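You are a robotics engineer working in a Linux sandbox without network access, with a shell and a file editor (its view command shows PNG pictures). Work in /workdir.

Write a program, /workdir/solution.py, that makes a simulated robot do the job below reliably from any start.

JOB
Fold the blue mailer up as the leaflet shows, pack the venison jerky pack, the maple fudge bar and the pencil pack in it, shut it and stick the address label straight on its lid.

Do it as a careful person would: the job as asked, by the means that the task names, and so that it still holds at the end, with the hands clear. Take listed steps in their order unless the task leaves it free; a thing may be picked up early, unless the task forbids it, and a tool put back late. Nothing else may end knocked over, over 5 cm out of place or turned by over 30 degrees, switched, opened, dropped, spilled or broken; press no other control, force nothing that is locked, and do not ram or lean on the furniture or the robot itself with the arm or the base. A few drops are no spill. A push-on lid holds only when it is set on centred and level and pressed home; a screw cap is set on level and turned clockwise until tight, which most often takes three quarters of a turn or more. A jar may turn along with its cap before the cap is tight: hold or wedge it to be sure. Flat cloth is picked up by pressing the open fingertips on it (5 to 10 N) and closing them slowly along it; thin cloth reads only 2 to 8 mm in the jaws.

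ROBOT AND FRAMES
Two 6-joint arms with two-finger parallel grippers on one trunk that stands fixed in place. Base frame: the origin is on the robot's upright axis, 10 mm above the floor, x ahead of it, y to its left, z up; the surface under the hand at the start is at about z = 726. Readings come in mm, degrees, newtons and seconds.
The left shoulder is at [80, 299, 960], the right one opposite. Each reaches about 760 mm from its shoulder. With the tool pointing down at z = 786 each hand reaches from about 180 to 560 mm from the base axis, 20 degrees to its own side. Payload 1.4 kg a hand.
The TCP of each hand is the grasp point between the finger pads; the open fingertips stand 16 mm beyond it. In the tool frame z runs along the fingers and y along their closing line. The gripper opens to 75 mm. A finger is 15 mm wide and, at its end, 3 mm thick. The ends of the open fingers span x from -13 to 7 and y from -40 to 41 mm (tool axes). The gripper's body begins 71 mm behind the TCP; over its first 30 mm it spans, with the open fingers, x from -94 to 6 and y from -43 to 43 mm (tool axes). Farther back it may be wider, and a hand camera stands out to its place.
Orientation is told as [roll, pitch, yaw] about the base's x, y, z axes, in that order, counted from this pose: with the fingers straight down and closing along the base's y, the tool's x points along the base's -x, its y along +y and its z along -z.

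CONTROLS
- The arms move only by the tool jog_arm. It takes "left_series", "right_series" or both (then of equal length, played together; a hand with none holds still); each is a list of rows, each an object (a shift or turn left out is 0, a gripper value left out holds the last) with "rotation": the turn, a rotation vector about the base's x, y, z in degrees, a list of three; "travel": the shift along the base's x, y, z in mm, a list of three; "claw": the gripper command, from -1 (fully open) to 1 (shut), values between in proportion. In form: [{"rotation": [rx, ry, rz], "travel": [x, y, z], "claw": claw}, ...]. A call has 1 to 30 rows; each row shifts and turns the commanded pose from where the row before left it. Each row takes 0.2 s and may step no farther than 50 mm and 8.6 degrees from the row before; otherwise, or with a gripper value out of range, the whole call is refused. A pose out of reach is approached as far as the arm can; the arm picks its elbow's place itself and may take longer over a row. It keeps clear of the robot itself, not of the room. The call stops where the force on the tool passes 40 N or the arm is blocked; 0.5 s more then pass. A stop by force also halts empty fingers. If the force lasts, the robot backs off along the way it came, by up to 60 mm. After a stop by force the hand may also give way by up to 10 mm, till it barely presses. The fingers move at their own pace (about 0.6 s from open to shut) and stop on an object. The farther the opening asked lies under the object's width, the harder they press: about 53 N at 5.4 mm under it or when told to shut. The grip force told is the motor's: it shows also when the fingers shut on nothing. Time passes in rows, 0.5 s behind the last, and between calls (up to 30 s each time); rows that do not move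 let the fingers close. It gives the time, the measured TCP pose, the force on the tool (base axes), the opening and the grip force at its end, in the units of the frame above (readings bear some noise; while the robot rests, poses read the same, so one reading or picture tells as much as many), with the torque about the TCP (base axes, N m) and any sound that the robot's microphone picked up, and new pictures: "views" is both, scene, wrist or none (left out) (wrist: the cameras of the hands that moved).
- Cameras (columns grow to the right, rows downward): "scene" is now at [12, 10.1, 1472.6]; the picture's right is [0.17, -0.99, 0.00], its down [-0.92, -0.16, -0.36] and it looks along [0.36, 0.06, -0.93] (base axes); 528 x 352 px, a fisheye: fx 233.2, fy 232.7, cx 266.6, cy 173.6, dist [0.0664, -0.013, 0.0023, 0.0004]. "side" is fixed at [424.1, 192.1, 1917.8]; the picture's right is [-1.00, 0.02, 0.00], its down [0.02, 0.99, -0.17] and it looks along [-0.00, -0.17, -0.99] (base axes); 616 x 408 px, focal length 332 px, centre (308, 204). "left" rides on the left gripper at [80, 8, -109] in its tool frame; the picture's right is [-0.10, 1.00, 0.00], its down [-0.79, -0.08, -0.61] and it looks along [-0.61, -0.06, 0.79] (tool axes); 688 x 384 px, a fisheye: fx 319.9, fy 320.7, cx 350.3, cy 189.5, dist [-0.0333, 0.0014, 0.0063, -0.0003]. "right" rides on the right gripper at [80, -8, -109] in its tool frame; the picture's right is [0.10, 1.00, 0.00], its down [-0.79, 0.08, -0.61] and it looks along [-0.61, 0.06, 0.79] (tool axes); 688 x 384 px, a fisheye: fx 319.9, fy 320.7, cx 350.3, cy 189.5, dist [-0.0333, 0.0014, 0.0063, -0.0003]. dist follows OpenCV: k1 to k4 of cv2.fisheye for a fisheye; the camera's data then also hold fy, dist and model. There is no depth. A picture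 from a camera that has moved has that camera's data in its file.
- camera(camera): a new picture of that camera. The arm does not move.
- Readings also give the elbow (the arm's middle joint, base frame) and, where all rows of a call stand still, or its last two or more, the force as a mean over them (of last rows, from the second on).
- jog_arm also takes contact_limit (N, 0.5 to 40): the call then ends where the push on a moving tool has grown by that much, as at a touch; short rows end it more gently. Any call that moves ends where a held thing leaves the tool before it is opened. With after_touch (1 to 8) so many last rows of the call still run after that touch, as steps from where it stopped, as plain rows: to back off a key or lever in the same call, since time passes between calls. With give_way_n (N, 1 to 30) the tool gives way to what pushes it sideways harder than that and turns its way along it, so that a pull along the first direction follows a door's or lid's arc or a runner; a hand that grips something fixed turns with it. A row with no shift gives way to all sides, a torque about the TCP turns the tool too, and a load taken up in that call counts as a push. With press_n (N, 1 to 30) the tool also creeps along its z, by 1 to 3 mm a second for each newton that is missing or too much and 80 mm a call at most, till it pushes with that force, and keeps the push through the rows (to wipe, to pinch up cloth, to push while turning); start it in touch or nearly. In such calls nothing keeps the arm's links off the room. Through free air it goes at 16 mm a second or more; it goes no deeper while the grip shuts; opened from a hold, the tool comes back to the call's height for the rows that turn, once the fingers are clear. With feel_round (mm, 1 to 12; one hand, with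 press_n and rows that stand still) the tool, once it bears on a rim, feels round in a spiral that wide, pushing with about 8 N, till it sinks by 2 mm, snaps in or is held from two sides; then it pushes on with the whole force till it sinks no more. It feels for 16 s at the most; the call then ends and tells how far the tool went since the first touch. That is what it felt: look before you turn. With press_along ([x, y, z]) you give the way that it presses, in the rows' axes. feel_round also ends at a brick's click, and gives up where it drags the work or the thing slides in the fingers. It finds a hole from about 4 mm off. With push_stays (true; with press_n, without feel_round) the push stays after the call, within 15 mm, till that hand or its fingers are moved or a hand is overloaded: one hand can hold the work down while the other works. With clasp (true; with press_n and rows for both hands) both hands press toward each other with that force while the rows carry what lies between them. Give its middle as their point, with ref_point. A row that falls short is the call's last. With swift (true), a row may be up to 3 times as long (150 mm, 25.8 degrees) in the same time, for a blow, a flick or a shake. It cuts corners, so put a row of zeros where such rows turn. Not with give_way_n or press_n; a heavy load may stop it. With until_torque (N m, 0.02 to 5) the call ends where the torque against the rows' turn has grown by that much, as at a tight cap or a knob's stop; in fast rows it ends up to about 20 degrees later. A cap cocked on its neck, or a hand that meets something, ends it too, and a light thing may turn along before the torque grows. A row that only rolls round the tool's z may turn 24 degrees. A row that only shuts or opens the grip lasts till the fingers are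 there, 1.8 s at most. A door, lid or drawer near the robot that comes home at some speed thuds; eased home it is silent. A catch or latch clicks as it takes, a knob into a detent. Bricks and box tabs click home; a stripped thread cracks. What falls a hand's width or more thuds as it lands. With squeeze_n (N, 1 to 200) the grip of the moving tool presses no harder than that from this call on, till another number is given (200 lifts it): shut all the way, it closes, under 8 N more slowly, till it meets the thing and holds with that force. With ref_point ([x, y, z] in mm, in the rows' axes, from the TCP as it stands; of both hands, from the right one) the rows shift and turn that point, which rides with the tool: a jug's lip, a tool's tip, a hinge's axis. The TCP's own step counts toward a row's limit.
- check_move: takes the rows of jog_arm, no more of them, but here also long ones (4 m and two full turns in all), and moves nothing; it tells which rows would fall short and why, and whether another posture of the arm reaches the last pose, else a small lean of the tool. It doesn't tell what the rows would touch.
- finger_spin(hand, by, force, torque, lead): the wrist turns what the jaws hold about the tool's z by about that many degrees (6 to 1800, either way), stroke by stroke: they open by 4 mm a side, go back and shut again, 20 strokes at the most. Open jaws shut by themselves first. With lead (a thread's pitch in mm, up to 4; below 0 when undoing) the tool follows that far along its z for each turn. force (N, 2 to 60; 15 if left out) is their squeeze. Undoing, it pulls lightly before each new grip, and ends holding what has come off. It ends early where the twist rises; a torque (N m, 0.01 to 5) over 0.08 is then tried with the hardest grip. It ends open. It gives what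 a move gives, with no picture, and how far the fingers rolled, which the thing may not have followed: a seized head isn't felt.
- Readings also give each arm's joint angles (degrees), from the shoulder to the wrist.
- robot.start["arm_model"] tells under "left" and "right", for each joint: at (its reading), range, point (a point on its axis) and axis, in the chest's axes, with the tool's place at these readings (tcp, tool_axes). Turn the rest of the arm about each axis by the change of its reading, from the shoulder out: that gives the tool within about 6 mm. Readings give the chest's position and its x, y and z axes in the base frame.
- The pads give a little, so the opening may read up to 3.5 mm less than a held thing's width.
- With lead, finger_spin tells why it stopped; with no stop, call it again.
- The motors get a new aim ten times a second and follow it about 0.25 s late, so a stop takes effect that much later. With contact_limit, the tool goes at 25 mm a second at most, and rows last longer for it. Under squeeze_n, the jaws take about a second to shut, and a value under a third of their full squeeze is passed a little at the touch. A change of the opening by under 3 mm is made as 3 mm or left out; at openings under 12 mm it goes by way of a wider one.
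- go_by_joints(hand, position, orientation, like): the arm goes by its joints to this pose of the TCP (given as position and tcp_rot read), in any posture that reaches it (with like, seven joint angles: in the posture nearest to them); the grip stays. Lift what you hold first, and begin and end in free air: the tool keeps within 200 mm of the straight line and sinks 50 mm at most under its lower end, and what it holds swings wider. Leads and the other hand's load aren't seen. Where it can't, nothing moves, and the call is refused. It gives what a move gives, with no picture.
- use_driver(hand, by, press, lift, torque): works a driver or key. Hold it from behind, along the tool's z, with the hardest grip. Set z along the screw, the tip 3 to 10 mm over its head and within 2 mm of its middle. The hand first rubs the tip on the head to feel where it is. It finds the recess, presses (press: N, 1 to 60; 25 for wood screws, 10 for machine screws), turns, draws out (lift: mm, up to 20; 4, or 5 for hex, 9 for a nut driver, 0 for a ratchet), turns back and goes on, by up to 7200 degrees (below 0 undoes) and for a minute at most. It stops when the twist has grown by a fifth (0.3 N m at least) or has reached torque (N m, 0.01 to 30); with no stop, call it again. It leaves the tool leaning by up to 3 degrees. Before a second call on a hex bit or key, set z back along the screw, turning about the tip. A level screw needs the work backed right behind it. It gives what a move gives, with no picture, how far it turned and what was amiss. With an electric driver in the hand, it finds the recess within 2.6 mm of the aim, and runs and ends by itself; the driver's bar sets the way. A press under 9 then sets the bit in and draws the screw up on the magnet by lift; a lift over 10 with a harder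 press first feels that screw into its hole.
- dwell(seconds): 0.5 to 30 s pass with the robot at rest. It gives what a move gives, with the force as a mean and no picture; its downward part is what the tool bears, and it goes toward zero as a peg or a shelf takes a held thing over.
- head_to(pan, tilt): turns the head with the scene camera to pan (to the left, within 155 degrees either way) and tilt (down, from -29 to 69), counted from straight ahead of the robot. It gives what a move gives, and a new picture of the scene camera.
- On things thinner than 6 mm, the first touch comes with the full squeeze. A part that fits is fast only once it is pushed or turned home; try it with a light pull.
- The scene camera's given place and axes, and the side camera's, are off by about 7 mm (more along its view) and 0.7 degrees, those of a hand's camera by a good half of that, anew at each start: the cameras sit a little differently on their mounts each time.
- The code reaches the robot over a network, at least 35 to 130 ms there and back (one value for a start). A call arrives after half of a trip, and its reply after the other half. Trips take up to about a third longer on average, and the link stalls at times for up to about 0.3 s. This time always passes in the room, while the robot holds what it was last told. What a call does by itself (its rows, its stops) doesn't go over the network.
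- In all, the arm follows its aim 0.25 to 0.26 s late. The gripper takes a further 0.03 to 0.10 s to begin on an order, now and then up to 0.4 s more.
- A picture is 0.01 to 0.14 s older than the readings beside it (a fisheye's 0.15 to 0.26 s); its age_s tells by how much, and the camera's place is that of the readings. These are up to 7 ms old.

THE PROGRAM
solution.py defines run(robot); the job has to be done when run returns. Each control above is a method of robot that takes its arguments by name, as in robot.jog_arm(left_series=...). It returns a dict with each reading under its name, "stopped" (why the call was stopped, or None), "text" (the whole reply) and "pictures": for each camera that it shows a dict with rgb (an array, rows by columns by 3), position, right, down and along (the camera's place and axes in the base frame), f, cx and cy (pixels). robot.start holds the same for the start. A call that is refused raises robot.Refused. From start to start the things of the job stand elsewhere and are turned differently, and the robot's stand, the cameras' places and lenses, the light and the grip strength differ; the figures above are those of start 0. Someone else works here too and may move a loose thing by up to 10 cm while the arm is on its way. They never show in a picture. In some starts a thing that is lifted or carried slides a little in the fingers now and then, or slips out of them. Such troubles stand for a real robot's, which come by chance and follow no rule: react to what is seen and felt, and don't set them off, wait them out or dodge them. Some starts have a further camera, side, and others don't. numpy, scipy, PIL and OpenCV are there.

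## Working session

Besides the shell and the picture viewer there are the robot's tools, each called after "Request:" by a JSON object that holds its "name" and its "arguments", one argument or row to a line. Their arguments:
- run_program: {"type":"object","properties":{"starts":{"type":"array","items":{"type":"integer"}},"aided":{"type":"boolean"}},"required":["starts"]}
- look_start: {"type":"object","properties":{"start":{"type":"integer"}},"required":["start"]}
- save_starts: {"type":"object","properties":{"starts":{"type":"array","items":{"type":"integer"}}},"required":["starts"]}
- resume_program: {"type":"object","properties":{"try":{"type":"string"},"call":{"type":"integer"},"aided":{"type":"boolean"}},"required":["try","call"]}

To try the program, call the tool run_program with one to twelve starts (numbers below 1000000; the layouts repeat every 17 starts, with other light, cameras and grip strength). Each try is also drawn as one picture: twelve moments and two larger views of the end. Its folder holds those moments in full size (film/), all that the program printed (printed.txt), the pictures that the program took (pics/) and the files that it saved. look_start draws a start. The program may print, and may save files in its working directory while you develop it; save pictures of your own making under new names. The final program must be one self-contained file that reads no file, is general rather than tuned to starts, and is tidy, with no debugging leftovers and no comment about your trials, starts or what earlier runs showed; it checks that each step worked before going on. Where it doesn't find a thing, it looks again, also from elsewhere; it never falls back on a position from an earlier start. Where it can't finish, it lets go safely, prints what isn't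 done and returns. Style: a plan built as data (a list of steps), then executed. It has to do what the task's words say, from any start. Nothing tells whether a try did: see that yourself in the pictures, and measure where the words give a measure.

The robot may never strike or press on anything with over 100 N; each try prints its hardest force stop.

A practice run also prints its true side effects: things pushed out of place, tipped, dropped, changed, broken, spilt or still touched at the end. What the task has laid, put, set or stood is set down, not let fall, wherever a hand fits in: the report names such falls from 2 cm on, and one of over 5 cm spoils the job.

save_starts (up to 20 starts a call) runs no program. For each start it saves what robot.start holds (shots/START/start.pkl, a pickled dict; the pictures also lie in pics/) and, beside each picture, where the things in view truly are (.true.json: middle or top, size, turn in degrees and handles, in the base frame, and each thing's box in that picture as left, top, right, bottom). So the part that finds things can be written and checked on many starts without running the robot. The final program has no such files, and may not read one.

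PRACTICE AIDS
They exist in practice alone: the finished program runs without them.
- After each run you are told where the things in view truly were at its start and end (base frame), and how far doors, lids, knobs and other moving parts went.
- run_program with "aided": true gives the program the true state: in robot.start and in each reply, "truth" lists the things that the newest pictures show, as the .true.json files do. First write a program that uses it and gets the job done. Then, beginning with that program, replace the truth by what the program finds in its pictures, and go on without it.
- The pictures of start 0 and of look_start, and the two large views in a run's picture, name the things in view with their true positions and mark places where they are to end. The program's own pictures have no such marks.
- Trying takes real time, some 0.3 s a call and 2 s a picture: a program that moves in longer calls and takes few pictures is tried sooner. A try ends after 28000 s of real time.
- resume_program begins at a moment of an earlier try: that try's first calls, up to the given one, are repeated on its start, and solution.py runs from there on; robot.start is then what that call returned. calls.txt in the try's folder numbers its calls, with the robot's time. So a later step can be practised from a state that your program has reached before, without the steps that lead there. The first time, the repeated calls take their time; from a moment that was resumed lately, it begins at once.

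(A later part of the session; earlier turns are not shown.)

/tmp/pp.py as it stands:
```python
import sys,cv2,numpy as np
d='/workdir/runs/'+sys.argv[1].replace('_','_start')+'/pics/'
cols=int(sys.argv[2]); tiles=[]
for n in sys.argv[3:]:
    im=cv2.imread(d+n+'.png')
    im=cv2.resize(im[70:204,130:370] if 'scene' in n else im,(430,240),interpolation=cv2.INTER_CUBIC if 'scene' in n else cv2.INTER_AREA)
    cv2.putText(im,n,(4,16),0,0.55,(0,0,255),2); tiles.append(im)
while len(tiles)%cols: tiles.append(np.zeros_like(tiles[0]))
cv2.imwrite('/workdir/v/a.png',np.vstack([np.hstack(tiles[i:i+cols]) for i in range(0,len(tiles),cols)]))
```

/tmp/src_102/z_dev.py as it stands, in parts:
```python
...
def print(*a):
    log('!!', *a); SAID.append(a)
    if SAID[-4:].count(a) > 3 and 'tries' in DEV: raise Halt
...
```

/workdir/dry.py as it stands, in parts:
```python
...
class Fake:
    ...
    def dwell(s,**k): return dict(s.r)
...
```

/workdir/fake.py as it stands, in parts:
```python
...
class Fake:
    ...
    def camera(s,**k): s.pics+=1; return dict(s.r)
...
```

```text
truly, at the end (base frame, mm): blue mailer middle [418.0, -8.0, 741.0], turned -88.0 degrees; venison jerky pack middle [424.0, -5.0, 751.0], turned 91.0 degrees; blue mailer inside top [422.0, -8.0, 743.0], turned -88.0 degrees; maple fudge bar middle [425.0, -8.0, 767.0], turned 91.0 degrees; pencil pack middle [427.0, -7.0, 783.0], turned 91.0 degrees; address label middle [416.0, -34.0, 813.0], turned -89.0 degrees; label feeder middle [422.0, -384.0, 777.0], turned -88.0 degrees; treat tray middle [512.0, 386.0, 744.0], turned -111.0 degrees; blue mailer left wall top middle [415.0, 87.0, 814.0], turned to 93.2 degrees (shut 90.0, open 0.0); blue mailer right wall top middle [420.0, -104.0, 814.0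], turned to 91.9 degrees (shut 90.0, open 0.0); blue mailer right outer wall middle [420.0, -107.0, 778.0], turned to 89.6 degrees (shut 90.0, open 0.0); blue mailer left outer wall middle [415.0, 90.0, 778.0], turned to 89.6 degrees (shut 90.0, open 0.0); blue mailer right front ear middle [387.0, -104.0, 777.0], turned to 89.5 degrees (shut 90.0, open 0.0); blue mailer left front ear middle [382.0, 86.0, 777.0], turned to 89.5 degrees (shut 90.0, open 0.0); blue mailer left lid wing middle [417.0, 79.0, 785.0], turned to 89.2 degrees (shut 90.0, open 0.0); blue mailer right lid wing middle [421.0, -96.0, 784.0], turned to 89.2 degrees (shut 90.0, open 0.0)
truly, parts that move: blue mailer right outer wall turns from 90 (shut) to 0 (open) degrees: -0 at the start, -0 to 90.3 on the way, 89.6 at the end; blue mailer right front ear turns from 90 (shut) to 0 (open) degrees: -0 at the start, -28.6 to 143.8 on the way, 89.5 at the end; blue mailer front wall turns from 90 (shut) to 0 (open) degrees: 0 at the start, 0 to 147.4 on the way, 89.3 at the end; blue mailer right wall top turns from 90 (shut) to 0 (open) degrees: 0 at the start, 0 to 99 on the way, 91.9 at the end; blue mailer right back ear turns from 90 (shut) to 0 (open) degrees: 0 at the start, 0 to 147.1 on the way, 89.5 at the end; blue mailer back wall turns from 90 (shut) to 0 (open) degrees: -0 at the start, -0 to 91.5 on the way, 91 at the end; blue mailer right inner wall turns from 90 (shut) to 0 (open) degrees: 0 at the start, 0 to 108.4 on the way, 87.6 at the end; blue mailer left front ear turns from 90 (shut) to 0 (open) degrees: -0 at the start, -28.6 to 143.4 on the way, 89.5 at the end

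start 3021: the program ran to its end; ended at 1193 s after 587 calls; force stops 0; side effects: none; picture: runs/102_start3021/film.png
truly, at the start (base frame, mm): blue mailer middle [262.0, -180.0, 742.0], turned -84.0 degrees; venison jerky pack middle [415.0, 198.0, 753.0], turned -14.0 degrees; blue mailer inside top [266.0, -179.0, 744.0], turned -84.0 degrees; maple fudge bar middle [437.0, 275.0, 753.0], turned -16.0 degrees; pencil pack middle [460.0, 352.0, 753.0], turned -18.0 degrees; address label middle [295.0, -488.0, 816.0], turned -96.0 degrees; blue mailer back wall middle [357.0, -169.0, 742.0], turned to -0.0 degrees (shut 90.0, open 0.0); blue mailer lid middle [450.0, -158.0, 742.0], turned to -0.0 degrees (shut 90.0, open 0.0); blue mailer right back ear middle [369.0, -290.0, 742.0], turned to 0.0 degrees (shut 90.0, open 0.0); blue mailer left inner wall middle [238.0, 33.0, 742.0], turned to 0.0 degrees (shut 90.0, open 0.0); blue mailer left back ear middle [342.0, -48.0, 742.0], turned to 0.0 degrees (shut 90.0, open 0.0); blue mailer right lid wing middle [463.0, -272.0, 742.0], turned to 0.0 degrees (shut 90.0, open 0.0); blue mailer left wall top middle [242.0, -6.0, 742.0], turned to 0.0 degrees (shut 90.0, open 0.0); blue mailer right outer wall middle [277.0, -314.0, 742.0], turned to -0.0 degrees (shut 90.0, open 0.0); blue mailer left lid wing middle [437.0, -45.0, 742.0], turned to 0.0 degrees (shut 90.0, open 0.0); blue mailer left outer wall middle [247.0, -46.0, 742.0], turned to -0.0 degrees (shut 90.0, open 0.0)
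truly, at the end (base frame, mm): blue mailer middle [421.0, -13.0, 742.0], turned -87.0 degrees; venison jerky pack middle [427.0, -11.0, 752.0], turned -87.0 degrees; blue mailer inside top [425.0, -13.0, 744.0], turned -87.0 degrees; maple fudge bar middle [425.0, -13.0, 768.0], turned -87.0 degrees; pencil pack middle [425.0, -15.0, 784.0], turned -87.0 degrees; address label middle [418.0, -41.0, 815.0], turned -88.0 degrees; treat tray middle [437.0, 275.0, 745.0], turned -16.0 degrees; label feeder middle [335.0, -492.0, 778.0], turned -96.0 degrees; blue mailer left wall top middle [415.0, 82.0, 815.0], turned to 89.6 degrees (shut 90.0, open 0.0); blue mailer right wall top middle [427.0, -108.0, 815.0], turned to 90.3 degrees (shut 90.0, open 0.0); blue mailer left outer wall middle [415.0, 86.0, 779.0], turned to 89.6 degrees (shut 90.0, open 0.0); blue mailer right front ear middle [394.0, -110.0, 778.0], turned to 89.5 degrees (shut 90.0, open 0.0); blue mailer right outer wall middle [427.0, -111.0, 779.0], turned to 89.6 degrees (shut 90.0, open 0.0); blue mailer left front ear middle [382.0, 80.0, 778.0], turned to 89.5 degrees (shut 90.0, open 0.0); blue mailer left lid wing middle [417.0, 74.0, 786.0], turned to 89.2 degrees (shut 90.0, open 0.0); blue mailer left inner wall middle [415.0, 78.0, 779.0], turned to 89.8 degrees (shut 90.0, open 0.0)
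truly, parts that move: blue mailer back wall turns from 90 (shut) to 0 (open) degrees: -0 at the start, -0 to 91 on the way, 91 at the end; blue mailer lid turns from 90 (shut) to 0 (open) degrees: -0 at the start, -0 to 91.3 on the way, 91.3 at the end; blue mailer right back ear turns from 90 (shut) to 0 (open) degrees: 0 at the start, 0 to 148.7 on the way, 89.5 at the end; blue mailer left inner wall turns from 90 (shut) to 0 (open) degrees: 0 at the start, 0 to 108.8 on the way, 89.8 at the end; blue mailer left back ear turns from 90 (shut) to 0 (open) degrees: 0 at the start, 0 to 148.9 on the way, 89.5 at the end; blue mailer right lid wing turns from 90 (shut) to 0 (open) degrees: 0 at the start, 0 to 92.1 on the way, 89.2 at the end; blue mailer left wall top turns from 90 (shut) to 0 (open) degrees: 0 at the start, 0 to 93 on the way, 89.6 at the end; blue mailer right outer wall turns from 90 (shut) to 0 (open) degrees: -0 at the start, -0.1 to 90.3 on the way, 89.6 at the end
pack the maple fudge bar: the maple fudge bar is not where it was

start 3022: the program ran to its end; ended at 1058 s after 537 calls; force stops 0; side effects: none; picture: runs/102_start3022/film.png
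truly, at the start (base frame, mm): blue mailer middle [439.0, -124.0, 731.0], turned -108.0 degrees; venison jerky pack middle [594.0, 281.0, 742.0], turned 102.0 degrees; blue mailer inside top [443.0, -125.0, 733.0], turned -108.0 degrees; maple fudge bar middle [515.0, 267.0, 742.0], turned 100.0 degrees; pencil pack middle [436.0, 253.0, 742.0], turned 98.0 degrees; address label middle [438.0, -474.0, 805.0], turned -105.0 degrees; blue mailer right front ear middle [312.0, -210.0, 731.0], turned to -0.0 degrees (shut 90.0, open 0.0); blue mailer right outer wall middle [397.0, -252.0, 731.0], turned to -0.0 degrees (shut 90.0, open 0.0); blue mailer front wall middle [348.0, -94.0, 731.0], turned to 0.0 degrees (shut 90.0, open 0.0); blue mailer right wall top middle [384.0, -290.0, 731.0], turned to 0.0 degrees (shut 90.0, open 0.0); blue mailer right inner wall middle [372.0, -327.0, 731.0], turned to 0.0 degrees (shut 90.0, open 0.0); blue mailer right back ear middle [490.0, -268.0, 731.0], turned to 0.0 degrees (shut 90.0, open 0.0); blue mailer back wall middle [530.0, -154.0, 731.0], turned to -0.0 degrees (shut 90.0, open 0.0); blue mailer left front ear middle [387.0, 21.0, 731.0], turned to -0.0 degrees (shut 90.0, open 0.0); blue mailer left outer wall middle [481.0, 5.0, 731.0], turned to -0.0 degrees (shut 90.0, open 0.0); blue mailer right lid wing middle [583.0, -291.0, 731.0], turned to 0.0 degrees (shut 90.0, open 0.0)
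truly, at the end (base frame, mm): blue mailer middle [426.0, -5.0, 731.0], turned -68.0 degrees; venison jerky pack middle [433.0, -4.0, 741.0], turned 112.0 degrees; blue mailer inside top [430.0, -4.0, 733.0], turned -68.0 degrees; maple fudge bar middle [429.0, 2.0, 757.0], turned -68.0 degrees; pencil pack middle [432.0, 1.0, 773.0], turned -67.0 degrees; address label middle [431.0, -27.0, 804.0], turned -69.0 degrees; treat tray middle [515.0, 267.0, 734.0], turned 100.0 degrees; label feeder middle [477.0, -485.0, 767.0], turned -105.0 degrees; blue mailer left wall top middle [390.0, 83.0, 805.0], turned to 86.2 degrees (shut 90.0, open 0.0); blue mailer right wall top middle [462.0, -93.0, 804.0], turned to 90.1 degrees (shut 90.0, open 0.0); blue mailer left back ear middle [419.0, 95.0, 766.0], turned to 89.5 degrees (shut 90.0, open 0.0); blue mailer right front ear middle [432.0, -106.0, 767.0], turned to 89.5 degrees (shut 90.0, open 0.0); blue mailer left outer wall middle [388.0, 86.0, 768.0], turned to 89.6 degrees (shut 90.0, open 0.0); blue mailer left lid wing middle [394.0, 76.0, 775.0], turned to 89.2 degrees (shut 90.0, open 0.0); blue mailer left inner wall middle [391.0, 79.0, 769.0], turned to 93.2 degrees (shut 90.0, open 0.0); blue mailer right outer wall middle [464.0, -96.0, 768.0], turned to 89.6 degrees (shut 90.0, open 0.0)
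truly, parts that move: blue mailer right front ear turns from 90 (shut) to 0 (open) degrees: -0 at the start, -27.9 to 143.2 on the way, 89.5 at the end; blue mailer right outer wall turns from 90 (shut) to 0 (open) degrees: -0 at the start, -0.2 to 90.3 on the way, 89.6 at the end; blue mailer front wall turns from 90 (shut) to 0 (open) degrees: 0 at the start, 0 to 147 on the way, 89.3 at the end; blue mailer right wall top turns from 90 (shut) to 0 (open) degrees: 0 at the start, 0 to 99.1 on the way, 90.1 at the end; blue mailer right inner wall turns from 90 (shut) to 0 (open) degrees: 0 at the start, 0 to 104.1 on the way, 89.3 at the end; blue mailer right back ear turns from 90 (shut) to 0 (open) degrees: 0 at the start, 0 to 148.2 on the way, 89.5 at the end; blue mailer back wall turns from 90 (shut) to 0 (open) degrees: -0 at the start, -0 to 92.1 on the way, 91 at the end; blue mailer left front ear turns from 90 (shut) to 0 (open) degrees: -0 at the start, -27.9 to 143.4 on the way, 89.5 at the end
pack the pencil pack: the pencil pack is not where it was

start 3023: the program ran to its end; ended at 982 s after 512 calls; force stops 0; side effects: none; picture: runs/102_start3023/film.png
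truly, at the start (base frame, mm): blue mailer middle [354.0, -22.0, 736.0], turned -56.0 degrees; venison jerky pack middle [442.0, 288.0, 746.0], turned 19.0 degrees; blue mailer inside top [357.0, -20.0, 737.0], turned -56.0 degrees; maple fudge bar middle [419.0, 365.0, 746.0], turned 17.0 degrees; pencil pack middle [396.0, 442.0, 746.0], turned 15.0 degrees; address label middle [332.0, -450.0, 810.0], turned -92.0 degrees; blue mailer front wall middle [275.0, -75.0, 736.0], turned to 0.0 degrees (shut 90.0, open 0.0); blue mailer left front ear middle [208.0, 27.0, 736.0], turned to -0.0 degrees (shut 90.0, open 0.0); blue mailer left outer wall middle [279.0, 90.0, 736.0], turned to -0.0 degrees (shut 90.0, open 0.0); blue mailer right front ear middle [343.0, -175.0, 736.0], turned to -0.0 degrees (shut 90.0, open 0.0); blue mailer left wall top middle [256.0, 123.0, 736.0], turned to 0.0 degrees (shut 90.0, open 0.0); blue mailer back wall middle [433.0, 31.0, 736.0], turned to -0.0 degrees (shut 90.0, open 0.0); blue mailer right outer wall middle [429.0, -134.0, 736.0], turned to -0.0 degrees (shut 90.0, open 0.0); blue mailer left back ear middle [364.0, 131.0, 736.0], turned to 0.0 degrees (shut 90.0, open 0.0); blue mailer left inner wall middle [235.0, 156.0, 736.0], turned to 0.0 degrees (shut 90.0, open 0.0); blue mailer right wall top middle [451.0, -167.0, 736.0], turned to 0.0 degrees (shut 90.0, open 0.0)
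truly, at the end (base frame, mm): blue mailer middle [419.0, -12.0, 736.0], turned -89.0 degrees; venison jerky pack middle [426.0, -12.0, 745.0], turned -89.0 degrees; blue mailer inside top [423.0, -12.0, 737.0], turned -89.0 degrees; maple fudge bar middle [426.0, -12.0, 761.0], turned -89.0 degrees; pencil pack middle [424.0, -9.0, 777.0], turned -89.0 degrees; address label middle [416.0, -37.0, 808.0], turned -90.0 degrees; label feeder middle [373.0, -451.0, 772.0], turned -92.0 degrees; treat tray middle [419.0, 365.0, 739.0], turned 17.0 degrees; blue mailer right wall top middle [420.0, -107.0, 809.0], turned to 90.3 degrees (shut 90.0, open 0.0); blue mailer left wall top middle [417.0, 83.0, 809.0], turned to 89.9 degrees (shut 90.0, open 0.0); blue mailer left outer wall middle [417.0, 87.0, 773.0], turned to 89.6 degrees (shut 90.0, open 0.0); blue mailer right outer wall middle [420.0, -110.0, 773.0], turned to 89.6 degrees (shut 90.0, open 0.0); blue mailer right front ear middle [387.0, -107.0, 771.0], turned to 89.5 degrees (shut 90.0, open 0.0); blue mailer left front ear middle [385.0, 83.0, 771.0], turned to 89.5 degrees (shut 90.0, open 0.0); blue mailer left lid wing middle [419.0, 76.0, 779.0], turned to 89.2 degrees (shut 90.0, open 0.0); blue mailer right lid wing middle [421.0, -99.0, 779.0], turned to 89.2 degrees (shut 90.0, open 0.0)
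truly, parts that move: blue mailer front wall turns from 90 (shut) to 0 (open) degrees: 0 at the start, 0 to 148.2 on the way, 89.3 at the end; blue mailer left front ear turns from 90 (shut) to 0 (open) degrees: -0 at the start, -31.7 to 143.3 on the way, 89.5 at the end; blue mailer left outer wall turns from 90 (shut) to 0 (open) degrees: -0 at the start, -0 to 90.3 on the way, 89.6 at the end; blue mailer right front ear turns from 90 (shut) to 0 (open) degrees: -0 at the start, -31.7 to 143.8 on the way, 89.5 at the end; blue mailer left wall top turns from 90 (shut) to 0 (open) degrees: 0 at the start, 0 to 93.4 on the way, 89.9 at the end; blue mailer back wall turns from 90 (shut) to 0 (open) degrees: -0 at the start, -0 to 91.9 on the way, 91 at the end; blue mailer right outer wall turns from 90 (shut) to 0 (open) degrees: -0 at the start, -0 to 90.3 on the way, 89.6 at the end; blue mailer left back ear turns from 90 (shut) to 0 (open) degrees: 0 at the start, 0 to 148.5 on the way, 89.5 at the end
pack the pencil pack: the left hand does not hold the pencil pack
```

```bash
cd /workdir; ls runs/102_start3013/film; ls runs/102_start3013/pics | grep png | awk -F_ '$1>=505 && $1<=610' | tr '\n' ' '; awk '$1>=495 && $1<=560 {printf "%s:%s:%s ", $1,$2,substr($4,1,4)}' runs/102_start3013/calls.txt; grep -n "^def peel_label" -A16 src/f_plan.py; grep -n "^def approach" -A8 src/f_plan.py; grep -n "ONE_LABEL =" src/*.py; sed -n '/    def holds/,/    def draw_clear/p' src/e_job.py
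```

```text
00_0s.png
01_58s.png
02_164s.png
03_311s.png
04_485s.png
05_581s.png
06_766s.png
07_911s.png
08_1021s.png
09_1117s.png
10_1225s.png
11_1280s.png
505_left.png 510_left.png 511_scene.png 512_right.png 516_scene.png 518_right.png 520_right.png 522_right.png 524_right.png 526_right.png 528_right.png 530_left.png 532_left.png 534_left.png 536_left.png 538_left.png 540_left.png 545_left.png 546_scene.png 547_right.png 551_scene.png 553_right.png 555_right.png 557_right.png 559_right.png 561_right.png 563_right.png 565_left.png 567_left.png 569_left.png 571_left.png 573_left.png 575_left.png 580_left.png 581_scene.png 582_right.png 586_scene.png 588_right.png 590_right.png 592_right.png 594_right.png 596_right.png 598_right.png 600_left.png 602_left.png 604_left.png 606_left.png 608_left.png 610_left.png 495:936.8:came 496:939.4:jog_ 497:939.5:came 498:941.9:jog_ 499:942.0:came 500:946.2:jog_ 501:946.3:came 502:947.7:jog_ 503:948.9:jog_ 504:951.1:jog_ 505:953.2:jog_ 506:953.3:came 507:953.3:came 508:953.4:came 509:954.9:jog_ 510:961.3:jog_ 511:965.9:jog_ 512:965.9:came 513:969.1:jog_ 514:969.2:came 515:971.6:jog_ 516:971.7:came 517:974.1:jog_ 518:974.2:came 519:976.9:jog_ 520:976.9:came 521:979.3:jog_ 522:979.4:came 523:983.7:jog_ 524:983.7:came 525:986.8:jog_ 526:986.8:came 527:989.3:jog_ 528:989.3:came 529:991.8:jog_ 530:991.8:came 531:994.5:jog_ 532:994.5:came 533:997.0:jog_ 534:997.0:came 535:1001.3:jog_ 536:1001.4:came 537:1002.8:jog_ 538:1004.0:jog_ 539:1006.1:jog_ 540:1008.3:jog_ 541:1008.4:came 542:1008.4:came 543:1008.5:came 544:1009.9:jog_ 545:1016.1:jog_ 546:1020.7:jog_ 547:1020.8:came 548:1023.9:jog_ 549:1024.0:came 550:1026.4:jog_ 551:1026.4:came 552:1028.9:jog_ 553:1028.9:came 554:1031.6:jog_ 555:1031.6:came 556:1034.1:jog_ 557:1034.1:came 558:1038.3:jog_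 559:1038.4:came 560:1041.4:jog_ 479:def peel_label(aim, frame):
480-    """Bend the end that overhangs the feeder up with one finger, pinch it, and peel the label off."""
481-    end = swing(np.array([0, -14, 0]), [0, -1, 0])
482-
483-    def raising(angle, jaws, **more):
484-        return aim._replace(at=end(angle, 28) + rot_x(30) @ [0, jaws / 2 + 1, -16], **more)
485-
486-    return [*approach(LABEL, aim, frame, 60),
487-            go(aim._replace(pace=15), *[raising(angle, aim.jaws, pace=4) for angle in (0, 18, 36)],
488-               raising(60, 0, rows=3)._replace(jaws=24), pause(aim.side, 0.4), frame=frame),
489-            take(LABEL, aim, frame, 200, ONE_LABEL),
490-            go(*[Aim(aim.side, [0, v, z], pace=3) for v, z in ((-18, 19), (-10, 29), (0, 54), (0, 100))], frame=frame)]
491-
492-
493-def lay_label(aim):
494-    """Lower the label till its far end lies on the lid, pin that end, let go, and press the rest down."""
495-    side, spots = aim.side, [np.array([LABEL_U, v, 76]) for v in (30, 0, -30)]
256:def approach(thing, aim, frame, nearest):
257-    """Come near a thing, and find it anew on the way."""
258-    return [fly(backed(aim, 120), frame=frame), sight(aim.side, thing),
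259-            go(backed(aim, nearest), pause(aim.side, 0.4), frame=frame), sight(aim.side, thing)]
260-
261-
262-def slide(pack, start, distance, job):
263-    """Put the fingertips down on a pack or behind it, and slide it sideways."""
264-    frame = job.places[pack]
src/f_plan.py:8:ONE_CARD, ONE_LABEL = (0.7, 9), (0.15, 3)
    def holds(self, side, widths, what):
        if not widths[0] <= self.arms[side].opening <= widths[1]:
            self.taken = None
            raise Trouble(f"the {NAME[side]} hand does not hold {what}")

    def grip(self, sides, squeeze, widths, what, jaws=0):
        """Close the jaws, wait till they stand still, and check the width of what they hold."""
        for _ in range(8):
            before = [self.arms[side].opening for side in sides]
            self.move([Aim(side, jaws=jaws, rows=2) for side in sides], squeeze_n=squeeze)
            if np.allclose(before, [self.arms[side].opening for side in sides], atol=0.35):
                break
        for side in sides:
            self.holds(side, widths, what)

    def take(self, thing, aim, frame, squeeze, widths):
        self.confirmed = None
        self.grip([aim.side], squeeze, widths, f"the {thing.name}")
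        self.taken = Hold(thing, aim, frame)

    def release(self, aim):
        self.move(aim, squeeze_n=200)
        self.set_down.add(self.taken.thing)
        self.taken = None

    def put_back(self):
        _, aim, frame = self.taken
        self.travel(backed(aim, 120, jaws=None), frame=frame)
        self.move(backed(aim, 2, jaws=None, pace=10), backed(aim, 2, jaws=60, rows=4), backed(aim, 120, jaws=60), frame=frame)

    def draw_clear(self, side, laden):
```

View /workdir/runs/102_start3013/film.png

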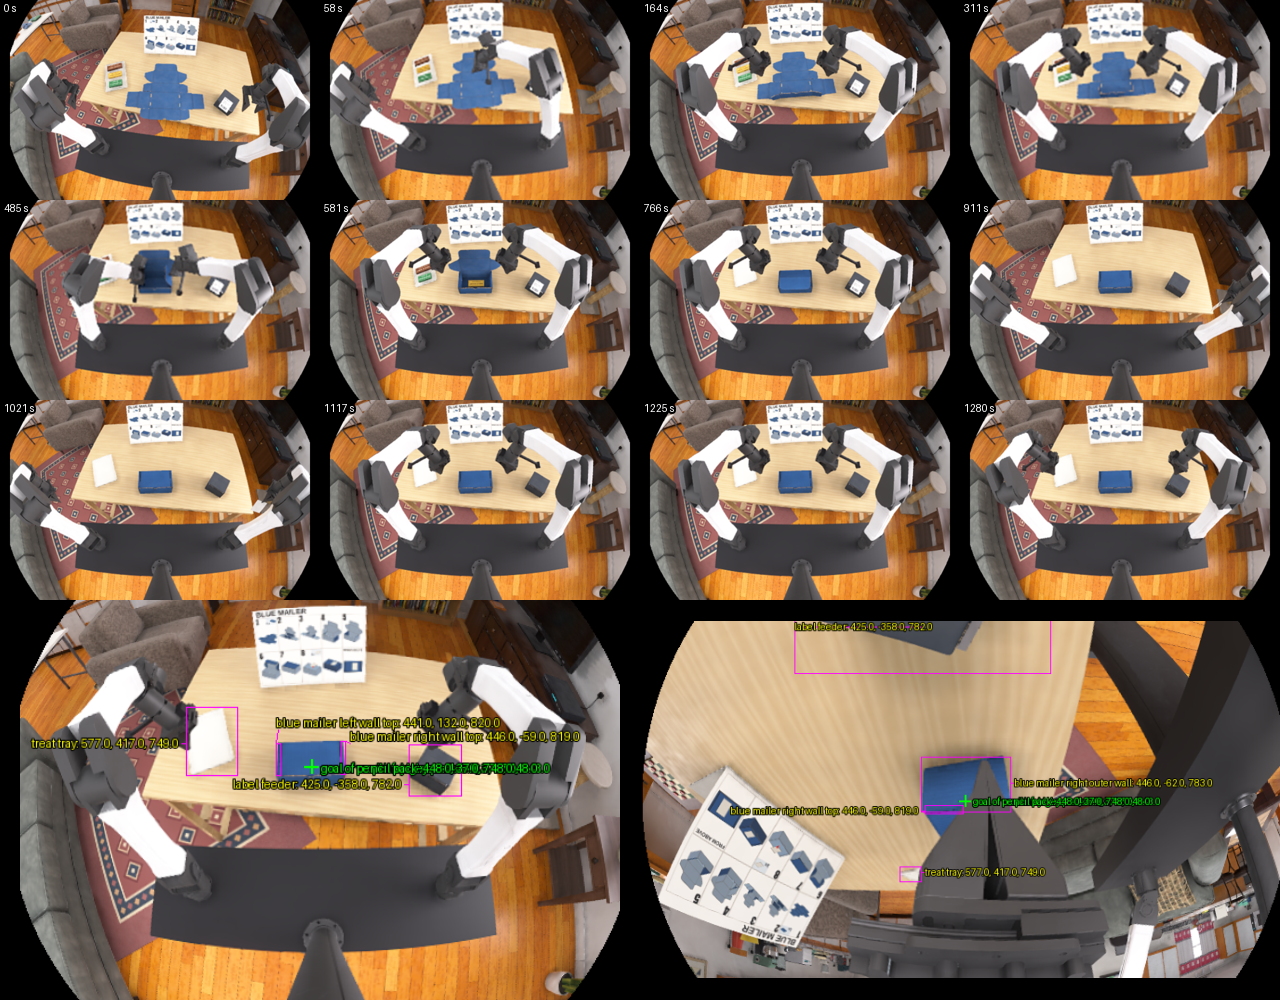

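```bash
cd /workdir && ls runs/102_start3013/pics | grep png | awk -F_ '$1>=400 && $1<=455' | tr '\n' ' '; echo; awk '$1>=398 && $1<=445 {printf "%s:%s:%s ", $1,$2,substr($4,1,4)}' runs/102_start3013/calls.txt; ./py /tmp/pp.py 102_3013 3 $(ls runs/102_start3013/pics | grep png | awk -F_ '$1>=410 && $1<=450' | sed 's/.png//' | tail -12)
```

```text
403_left.png 404_scene.png 405_right.png 409_left.png 410_right.png 420_left.png 421_scene.png 422_right.png 426_left.png 427_right.png 437_left.png 438_scene.png 439_right.png 443_left.png 444_right.png 
398:766.2:jog_ 399:766.3:came 400:766.3:came 401:766.4:came 402:767.8:jog_ 403:771.5:jog_ 404:774.9:jog_ 405:774.9:came 406:775.0:came 407:776.7:jog_ 408:777.6:jog_ 409:778.6:jog_ 410:785.2:jog_ 411:787.0:jog_ 412:788.5:jog_ 413:794.9:jog_ 414:797.0:jog_ 415:802.2:jog_ 416:803.6:jog_ 417:807.0:jog_ 418:809.2:jog_ 419:809.2:came 420:809.3:came 421:809.4:came 422:810.7:jog_ 423:817.8:jog_ 424:817.9:came 425:819.5:jog_ 426:819.6:came 427:825.2:jog_ 428:826.1:jog_ 429:827.3:jog_ 430:828.5:jog_ 431:830.4:jog_ 432:832.6:jog_ 433:839.0:jog_ 434:839.0:came 435:839.1:came 436:839.2:came 437:840.5:jog_ 438:847.5:jog_ 439:847.6:came 440:852.4:jog_ 441:855.8:jog_ 442:855.8:came 443:859.1:jog_ 444:859.1:came 445:861.6:jog_ 
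```

View /workdir/v/a.png

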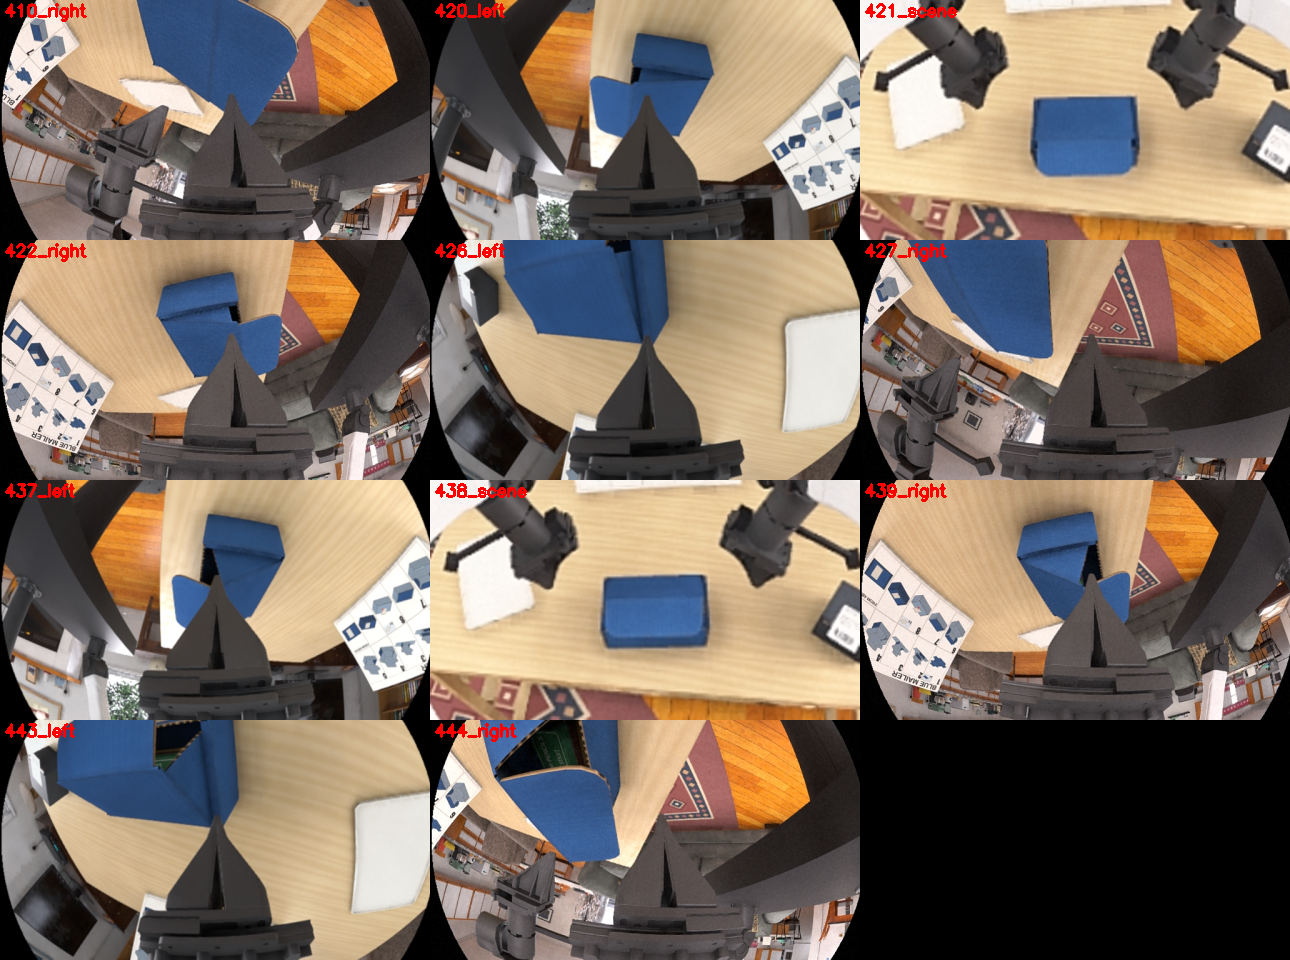

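```bash
cd /workdir && L=$(ls runs/102_start3013/pics | grep png | awk -F_ '$1>=458 && $1<=484' | sed 's/.png//'); echo $L; ./py /tmp/pp.py 102_3013 3 $L; sed -n '/^class Rig/,/    def settle/p' src/c_move.py | sed -n '/    def play/,$p'; for f in runs/09[1-7]*/log.txt; do n=${f#*start}; n=${n%/*}; if [ $((n%17)) = 4 ]; then echo $f; awk '/^== 21/{p=1} p' $f | head -16 | cut -c1-150; fi; done | tail -36
```

```text
458_left 459_scene 460_right 463_right 465_right 473_left 474_scene 475_right 478_right 481_scene 483_right
    def play(self, rows, **options):
        """Send rows, each a dict by side.  Where a call merely ends early or falls short, it is taken up again."""
        rows, hitches = list(rows), 0
        while rows:
            series, numbers, done = {side: [] for row in rows for side in row}, [], 0
            while done < len(rows) and len(numbers) < 30:
                steps = {side: self.arms[side].step(rows[done].get(side, self.arms[side].wanted)) for side in series}
                for side in series:
                    series[side].append(steps[side][0])
                numbers.append(done)
                done += all(arrived for _, arrived in steps.values())
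            reply = self.call("jog_arm", **{NAME[side] + "_series": series[side] for side in series}, **options)
            let_go = re.search(r"stopped in row (\d+).*held thing left", reply["text"])
            short = re.search(r"(\w+) hand out of reach.*?row (\d+).*?short by ([\d.]+) mm", reply["text"])
            if reply["stopped"]:
                for side in SIDES if "force" in reply["stopped"] else series:
                    self.arms[side].give_in()
                if not let_go:
                    raise Trouble(reply["stopped"])
                hitches += 1
                done = numbers[int(let_go[1]) - 1] + (hitches > 3)
            elif short:
                hand, row, shortfall = short[1], int(short[2]) - 1, float(short[3])
                for side in series:
                    self.arms[side].take_back(series[side][row:], shortfall * (NAME[side] == hand))
                if shortfall > 25:
                    raise Trouble("a pose was out of reach")
                done = numbers[row] + 1
            rows = rows[done:]

    def settle(self, side):
   458 peek [427.9  26.  735.1 -84.8] err [-2.1  1.  -1.9  0.2]  fit 0.91
      459 addr[435, 3, 821] y-86 t6
runs/095_start2044/log.txt
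== 21 stick the address label on the lid  call 424 t828
   spare 5 lying 155
   426 spot addre r [-5.2 -0.4  0.3]
   427 t837 r [ 23.3 -78.7  44.4] err [ 2.8 -0.5 -2.5] F [1.5 0.2 1.8] g 40.0
   428 spot addre r [-3.6  0.8  0.3]
      429 addr[391, -337, 811] y-127 t12
   429 t843 r [  1.2 -21.2  10. ] err [ 1.2 -2.  -0.9] F [ 0.5  2.4 -1.2] g 24.0
      430 addr[400, -343, 816] y-127 t3
   430 t844 r [360.4 -88.2  87.1] err [2.8 2.2 2.2] F [ 0.7  1.7 -0.2] g 0.2
   431 t845 r [360.4 -88.2  87.1] err [2.8 2.2 2.2] F [ 1.5  0.9 -0.5] g 0.2
      432 addr[402, -342, 869] y-126 t63
      433 addr[402, -342, 879] y-126 t63
   433 t853 r [  0.9   1.1 100.3] err [0.9 1.1 0.3] F [-0.5  0.5 -3. ] g 0.2
      434 addr[428, 18, 884] y-87 t50
   436 peek [438.3  38.2 725.8 -85.9] err [-1.7  1.2 -2.2  0.1]  fit 0.89
      437 addr[443, 13, 813] y-87 t10
runs/097_start2061/log.txt
== 21 stick the address label on the lid  call 419 t832
   spare 24 lying 173
   421 spot addre r [-2.8 -2.5  0.2]
   422 t841 r [ 34.4 -74.9  38.9] err [ 0.  -0.4 -1.7] F [0.4 0.  0.7] g 40.0
   423 spot addre r [-0.8 -2.1  0.1]
      424 addr[395, -336, 815] y-126 t0
   424 t847 r [  1.  -19.7  12.2] err [ 1.  -0.6  1.4] F [0.7 0.9 0.2] g 24.0
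      425 addr[398, -338, 819] y-126 t1
   425 t848 r [332.1 -99.5  86. ] err [ 0.3 -1.3  1.1] F [-0.3 -0.5 -0.7] g 0.4
   426 t850 r [332.1 -99.5  86. ] err [ 0.3 -1.3  1.1] F [ 0.6 -0.8 -0.1] g 0.4
      427 addr[403, -341, 875] y-126 t63
      428 addr[403, -341, 884] y-126 t63
   428 t857 r [  0.5   0.2 102. ] err [0.5 0.2 2. ] F [ 0.6  0.3 -2.8] g 0.4
      429 addr[410, 1, 893] y-82 t49
   431 peek [422.2  17.2 728.8 -81.3] err [-0.8  0.2 -2.2  0.7] l 88/91 fit 0.96
      432 addr[424, -3, 817] y-82 t11
```

View /workdir/v/a.png

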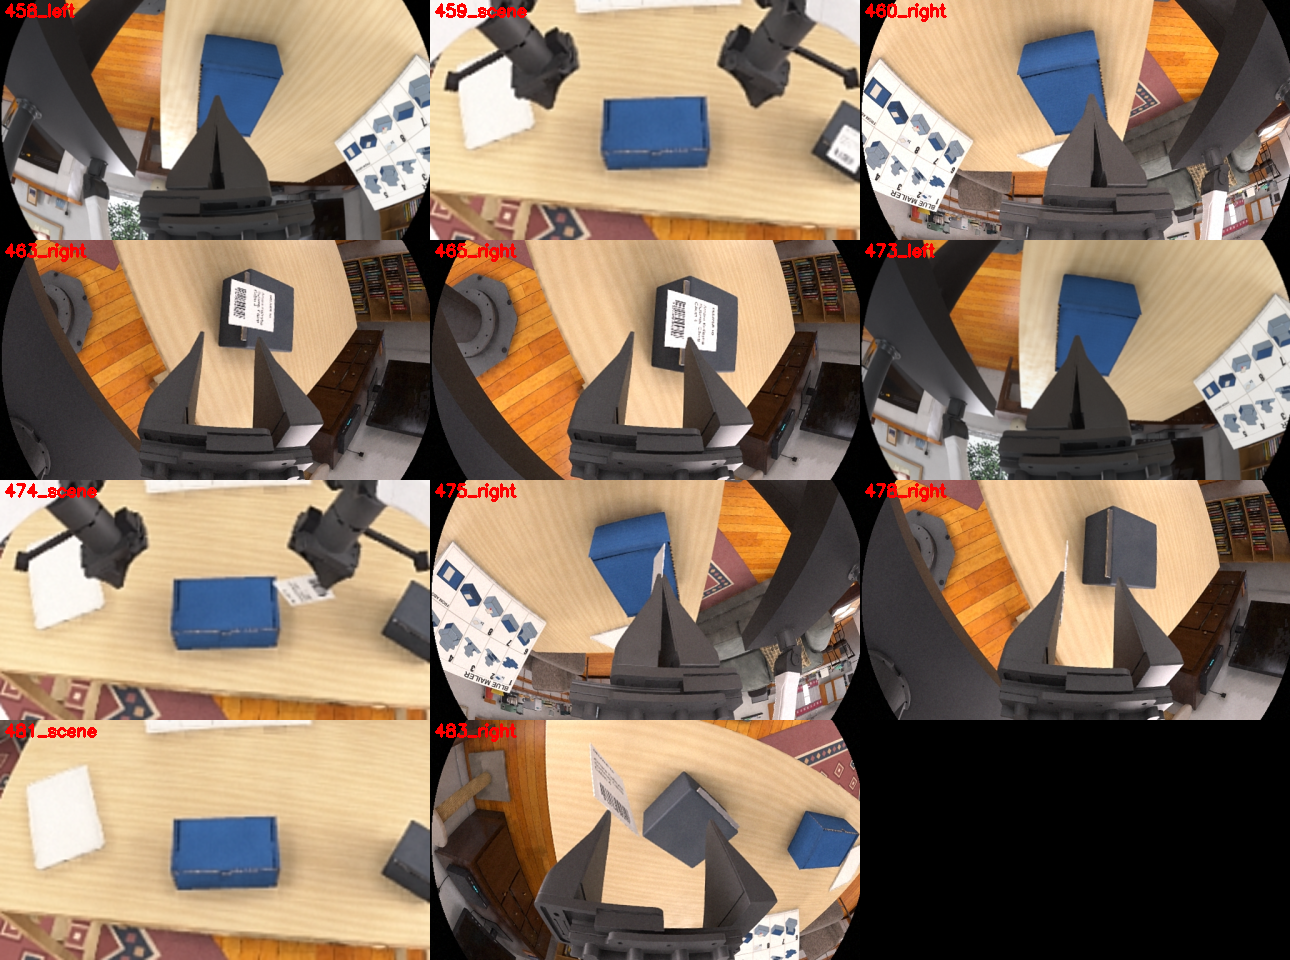

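```bash
cd /workdir && cat > solution.py <<'E'
def run(robot):
    print(robot.start["text"][:1100])
    for c in ("right", "scene"):
        r = robot.camera(camera=c)
    print([t for t in r.get("truth") or [] if "label" in t["name"]])
    r = robot.dwell(seconds=1)
    print({k: r[k] for k in r if k.startswith("right_")})
E
```

```text
(no output)
```

Request:
{"name": "resume_program", "arguments": {
  "try": "102_start3013",
  "call": 428,
  "aided": true
}}

```text
start 3013: the program ran to its end; ended at 828 s after 3 calls; force stops 1, the hardest at 46 N; side effects: camp label is still touched; picture: runs/103_start3013/film.png
truly, at the start (base frame, mm): blue mailer middle [418.0, 33.0, 746.0], turned -85.0 degrees; venison jerky pack middle [652.0, 446.0, 757.0], turned 113.0 degrees; blue mailer inside top [422.0, 34.0, 748.0], turned -85.0 degrees; maple fudge bar middle [577.0, 417.0, 757.0], turned 111.0 degrees; pencil pack middle [502.0, 389.0, 757.0], turned 109.0 degrees; address label middle [393.0, -334.0, 820.0], turned -126.0 degrees; label feeder middle [425.0, -358.0, 782.0], turned -126.0 degrees; blue mailer right inner wall middle [435.0, -180.0, 746.0], turned to 0.0 degrees (shut 90.0, open 0.0); blue mailer right wall top middle [432.0, -141.0, 746.0], turned to 0.0 degrees (shut 90.0, open 0.0); blue mailer right front ear middle [334.0, -95.0, 746.0], turned to -0.0 degrees (shut 90.0, open 0.0); blue mailer left inner wall middle [400.0, 247.0, 746.0], turned to 0.0 degrees (shut 90.0, open 0.0); blue mailer right outer wall middle [429.0, -101.0, 746.0], turned to -0.0 degrees (shut 90.0, open 0.0); blue mailer left wall top middle [403.0, 208.0, 746.0], turned to 0.0 degrees (shut 90.0, open 0.0); blue mailer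 left front ear middle [314.0, 146.0, 746.0], turned to -0.0 degrees (shut 90.0, open 0.0); treat tray middle [577.0, 417.0, 749.0], turned 111.0 degrees; blue mailer right back ear middle [522.0, -80.0, 746.0], turned to 0.0 degrees (shut 90.0, open 0.0)
truly, at the end (base frame, mm): blue mailer middle [444.0, 36.0, 746.0], turned -88.0 degrees; venison jerky pack middle [450.0, 34.0, 772.0], turned 91.0 degrees; blue mailer inside top [448.0, 37.0, 748.0], turned -88.0 degrees; maple fudge bar middle [449.0, 32.0, 756.0], turned 91.0 degrees; pencil pack middle [450.0, 37.0, 788.0], turned -88.0 degrees; address label middle [403.0, -341.0, 832.0], turned -126.0 degrees; label feeder middle [425.0, -358.0, 782.0], turned -125.0 degrees; blue mailer left wall top middle [441.0, 132.0, 820.0], turned to 84.9 degrees (shut 90.0, open 0.0); treat tray middle [577.0, 417.0, 749.0], turned 111.0 degrees; blue mailer right front ear middle [413.0, -60.0, 782.0], turned to 89.5 degrees (shut 90.0, open 0.0); blue mailer right wall top middle [446.0, -59.0, 819.0], turned to 92.6 degrees (shut 90.0, open 0.0); blue mailer right outer wall middle [446.0, -62.0, 783.0], turned to 89.6 degrees (shut 90.0, open 0.0); blue mailer left outer wall middle [441.0, 135.0, 783.0], turned to 89.6 degrees (shut 90.0, open 0.0); blue mailer right inner wall middle [446.0, -55.0, 783.0], turned to 86.9 degrees (shut 90.0, open 0.0); blue mailer left front ear middle [408.0, 131.0, 782.0], turned to 89.5 degrees (shut 90.0, open 0.0); blue mailer right lid wing middle [448.0, -51.0, 790.0], turned to 89.2 degrees (shut 90.0, open 0.0)
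truly, parts that move: blue mailer right inner wall turns from 90 (shut) to 0 (open) degrees: 0 at the start, -0.1 to 106.2 on the way, 86.9 at the end; blue mailer right wall top turns from 90 (shut) to 0 (open) degrees: 0 at the start, -0.1 to 99 on the way, 92.6 at the end; blue mailer right front ear turns from 90 (shut) to 0 (open) degrees: -0 at the start, -27.9 to 143.8 on the way, 89.5 at the end; blue mailer left inner wall turns from 90 (shut) to 0 (open) degrees: 0 at the start, 0 to 106.4 on the way, 94.5 at the end; blue mailer right outer wall turns from 90 (shut) to 0 (open) degrees: -0 at the start, -0 to 90.3 on the way, 89.6 at the end; blue mailer left wall top turns from 90 (shut) to 0 (open) degrees: 0 at the start, 0 to 88.5 on the way, 84.9 at the end; blue mailer left front ear turns from 90 (shut) to 0 (open) degrees: -0 at the start, -27.9 to 143.5 on the way, 89.5 at the end; blue mailer right back ear turns from 90 (shut) to 0 (open) degrees: 0 at the start, 0 to 145.8 on the way, 89.5 at the end
t: 826.1
left_position: [402.9, 366.6, 951.5]
left_tcp_rot: [-3.4, -19.0, -73.2]
left_ft_force: [-0.6, 0.2, 0.7]
left_mean force: [-2.88, -1.35, -1.56]
left_ft_torque: [0.0, 0.01, -0.04]
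left_grip_width: 0.0
left_finger_force: 40.7
left_joint angles: [-13.1, 19.7, 0.0, 86.8, 75.8, 70.8, -87.2]
left_elbow: [166.0, 325.2, 1209.0]
right_position: [368.6, -321.6, 848.0]
right_tcp_rot: [37.2, 28.5, -105.6]
right_ft_force: [1.1, 0.4, -0.2]
right_mean force: [-1.86, -1.13, 3.45]
right_ft_torque: [-0.12, 0.02, -0.04]
right_grip_width: 0.2
right_finger_force: 53.8
right_joint angles: [-26.7, 4.3, 0.0, 160.5, -21.4, 60.8, 98.6]
right_elbow: [95.1, -317.9, 1223.0]
right joints allow a turn about the tool's z of: [10.0, -230.0]
chest position: [0.0, 0.1, 960.1]
chest axes: [[1.0, 0.0, 0.0], [0.0, 1.0, 0.0], [0.0, 0.0, 1.0]]
head pan, tilt: [0.1, 66.0]
stops so far: 1, the hardest at 46 N
stopped in row 1 (right hand): the force on the tool passed its limit at 46 N (the readings are from after the stop); the commanded pose is now the measured one
[{'name': 'address label', 'centre': [403.0, -341.0, 832.0], 'size': [62.0, 85.0, 0.0], 'yaw': -126.0, 'tilt': 1, 'foot_top_z': [820.0, 845.0]}, {'name': 'label feeder', 'centre': [425.0, -358.0, 782.0], 'size': [120.0, 118.0, 75.0], 'yaw': -125.0, 'tilt': 0, 'foot_top_z': [745.0, 820.0]}]
{'right_position': [368.5, -322.1, 847.6], 'right_tcp_rot': [37.3, 28.4, -105.6], 'right_ft_force': [-0.4, -0.2, 2.5], 'right_mean force': [0.07, 0.09, 2.05], 'right_ft_torque': [-0.07, -0.01, -0.01], 'right_grip_width': 0.2, 'right_finger_force': 54.4, 'right_joint angles': [-26.8, 4.4, 0.0, 160.5, -21.6, 60.7, 98.5], 'right_elbow': [96.0, -318.0, 1223.0]}
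```

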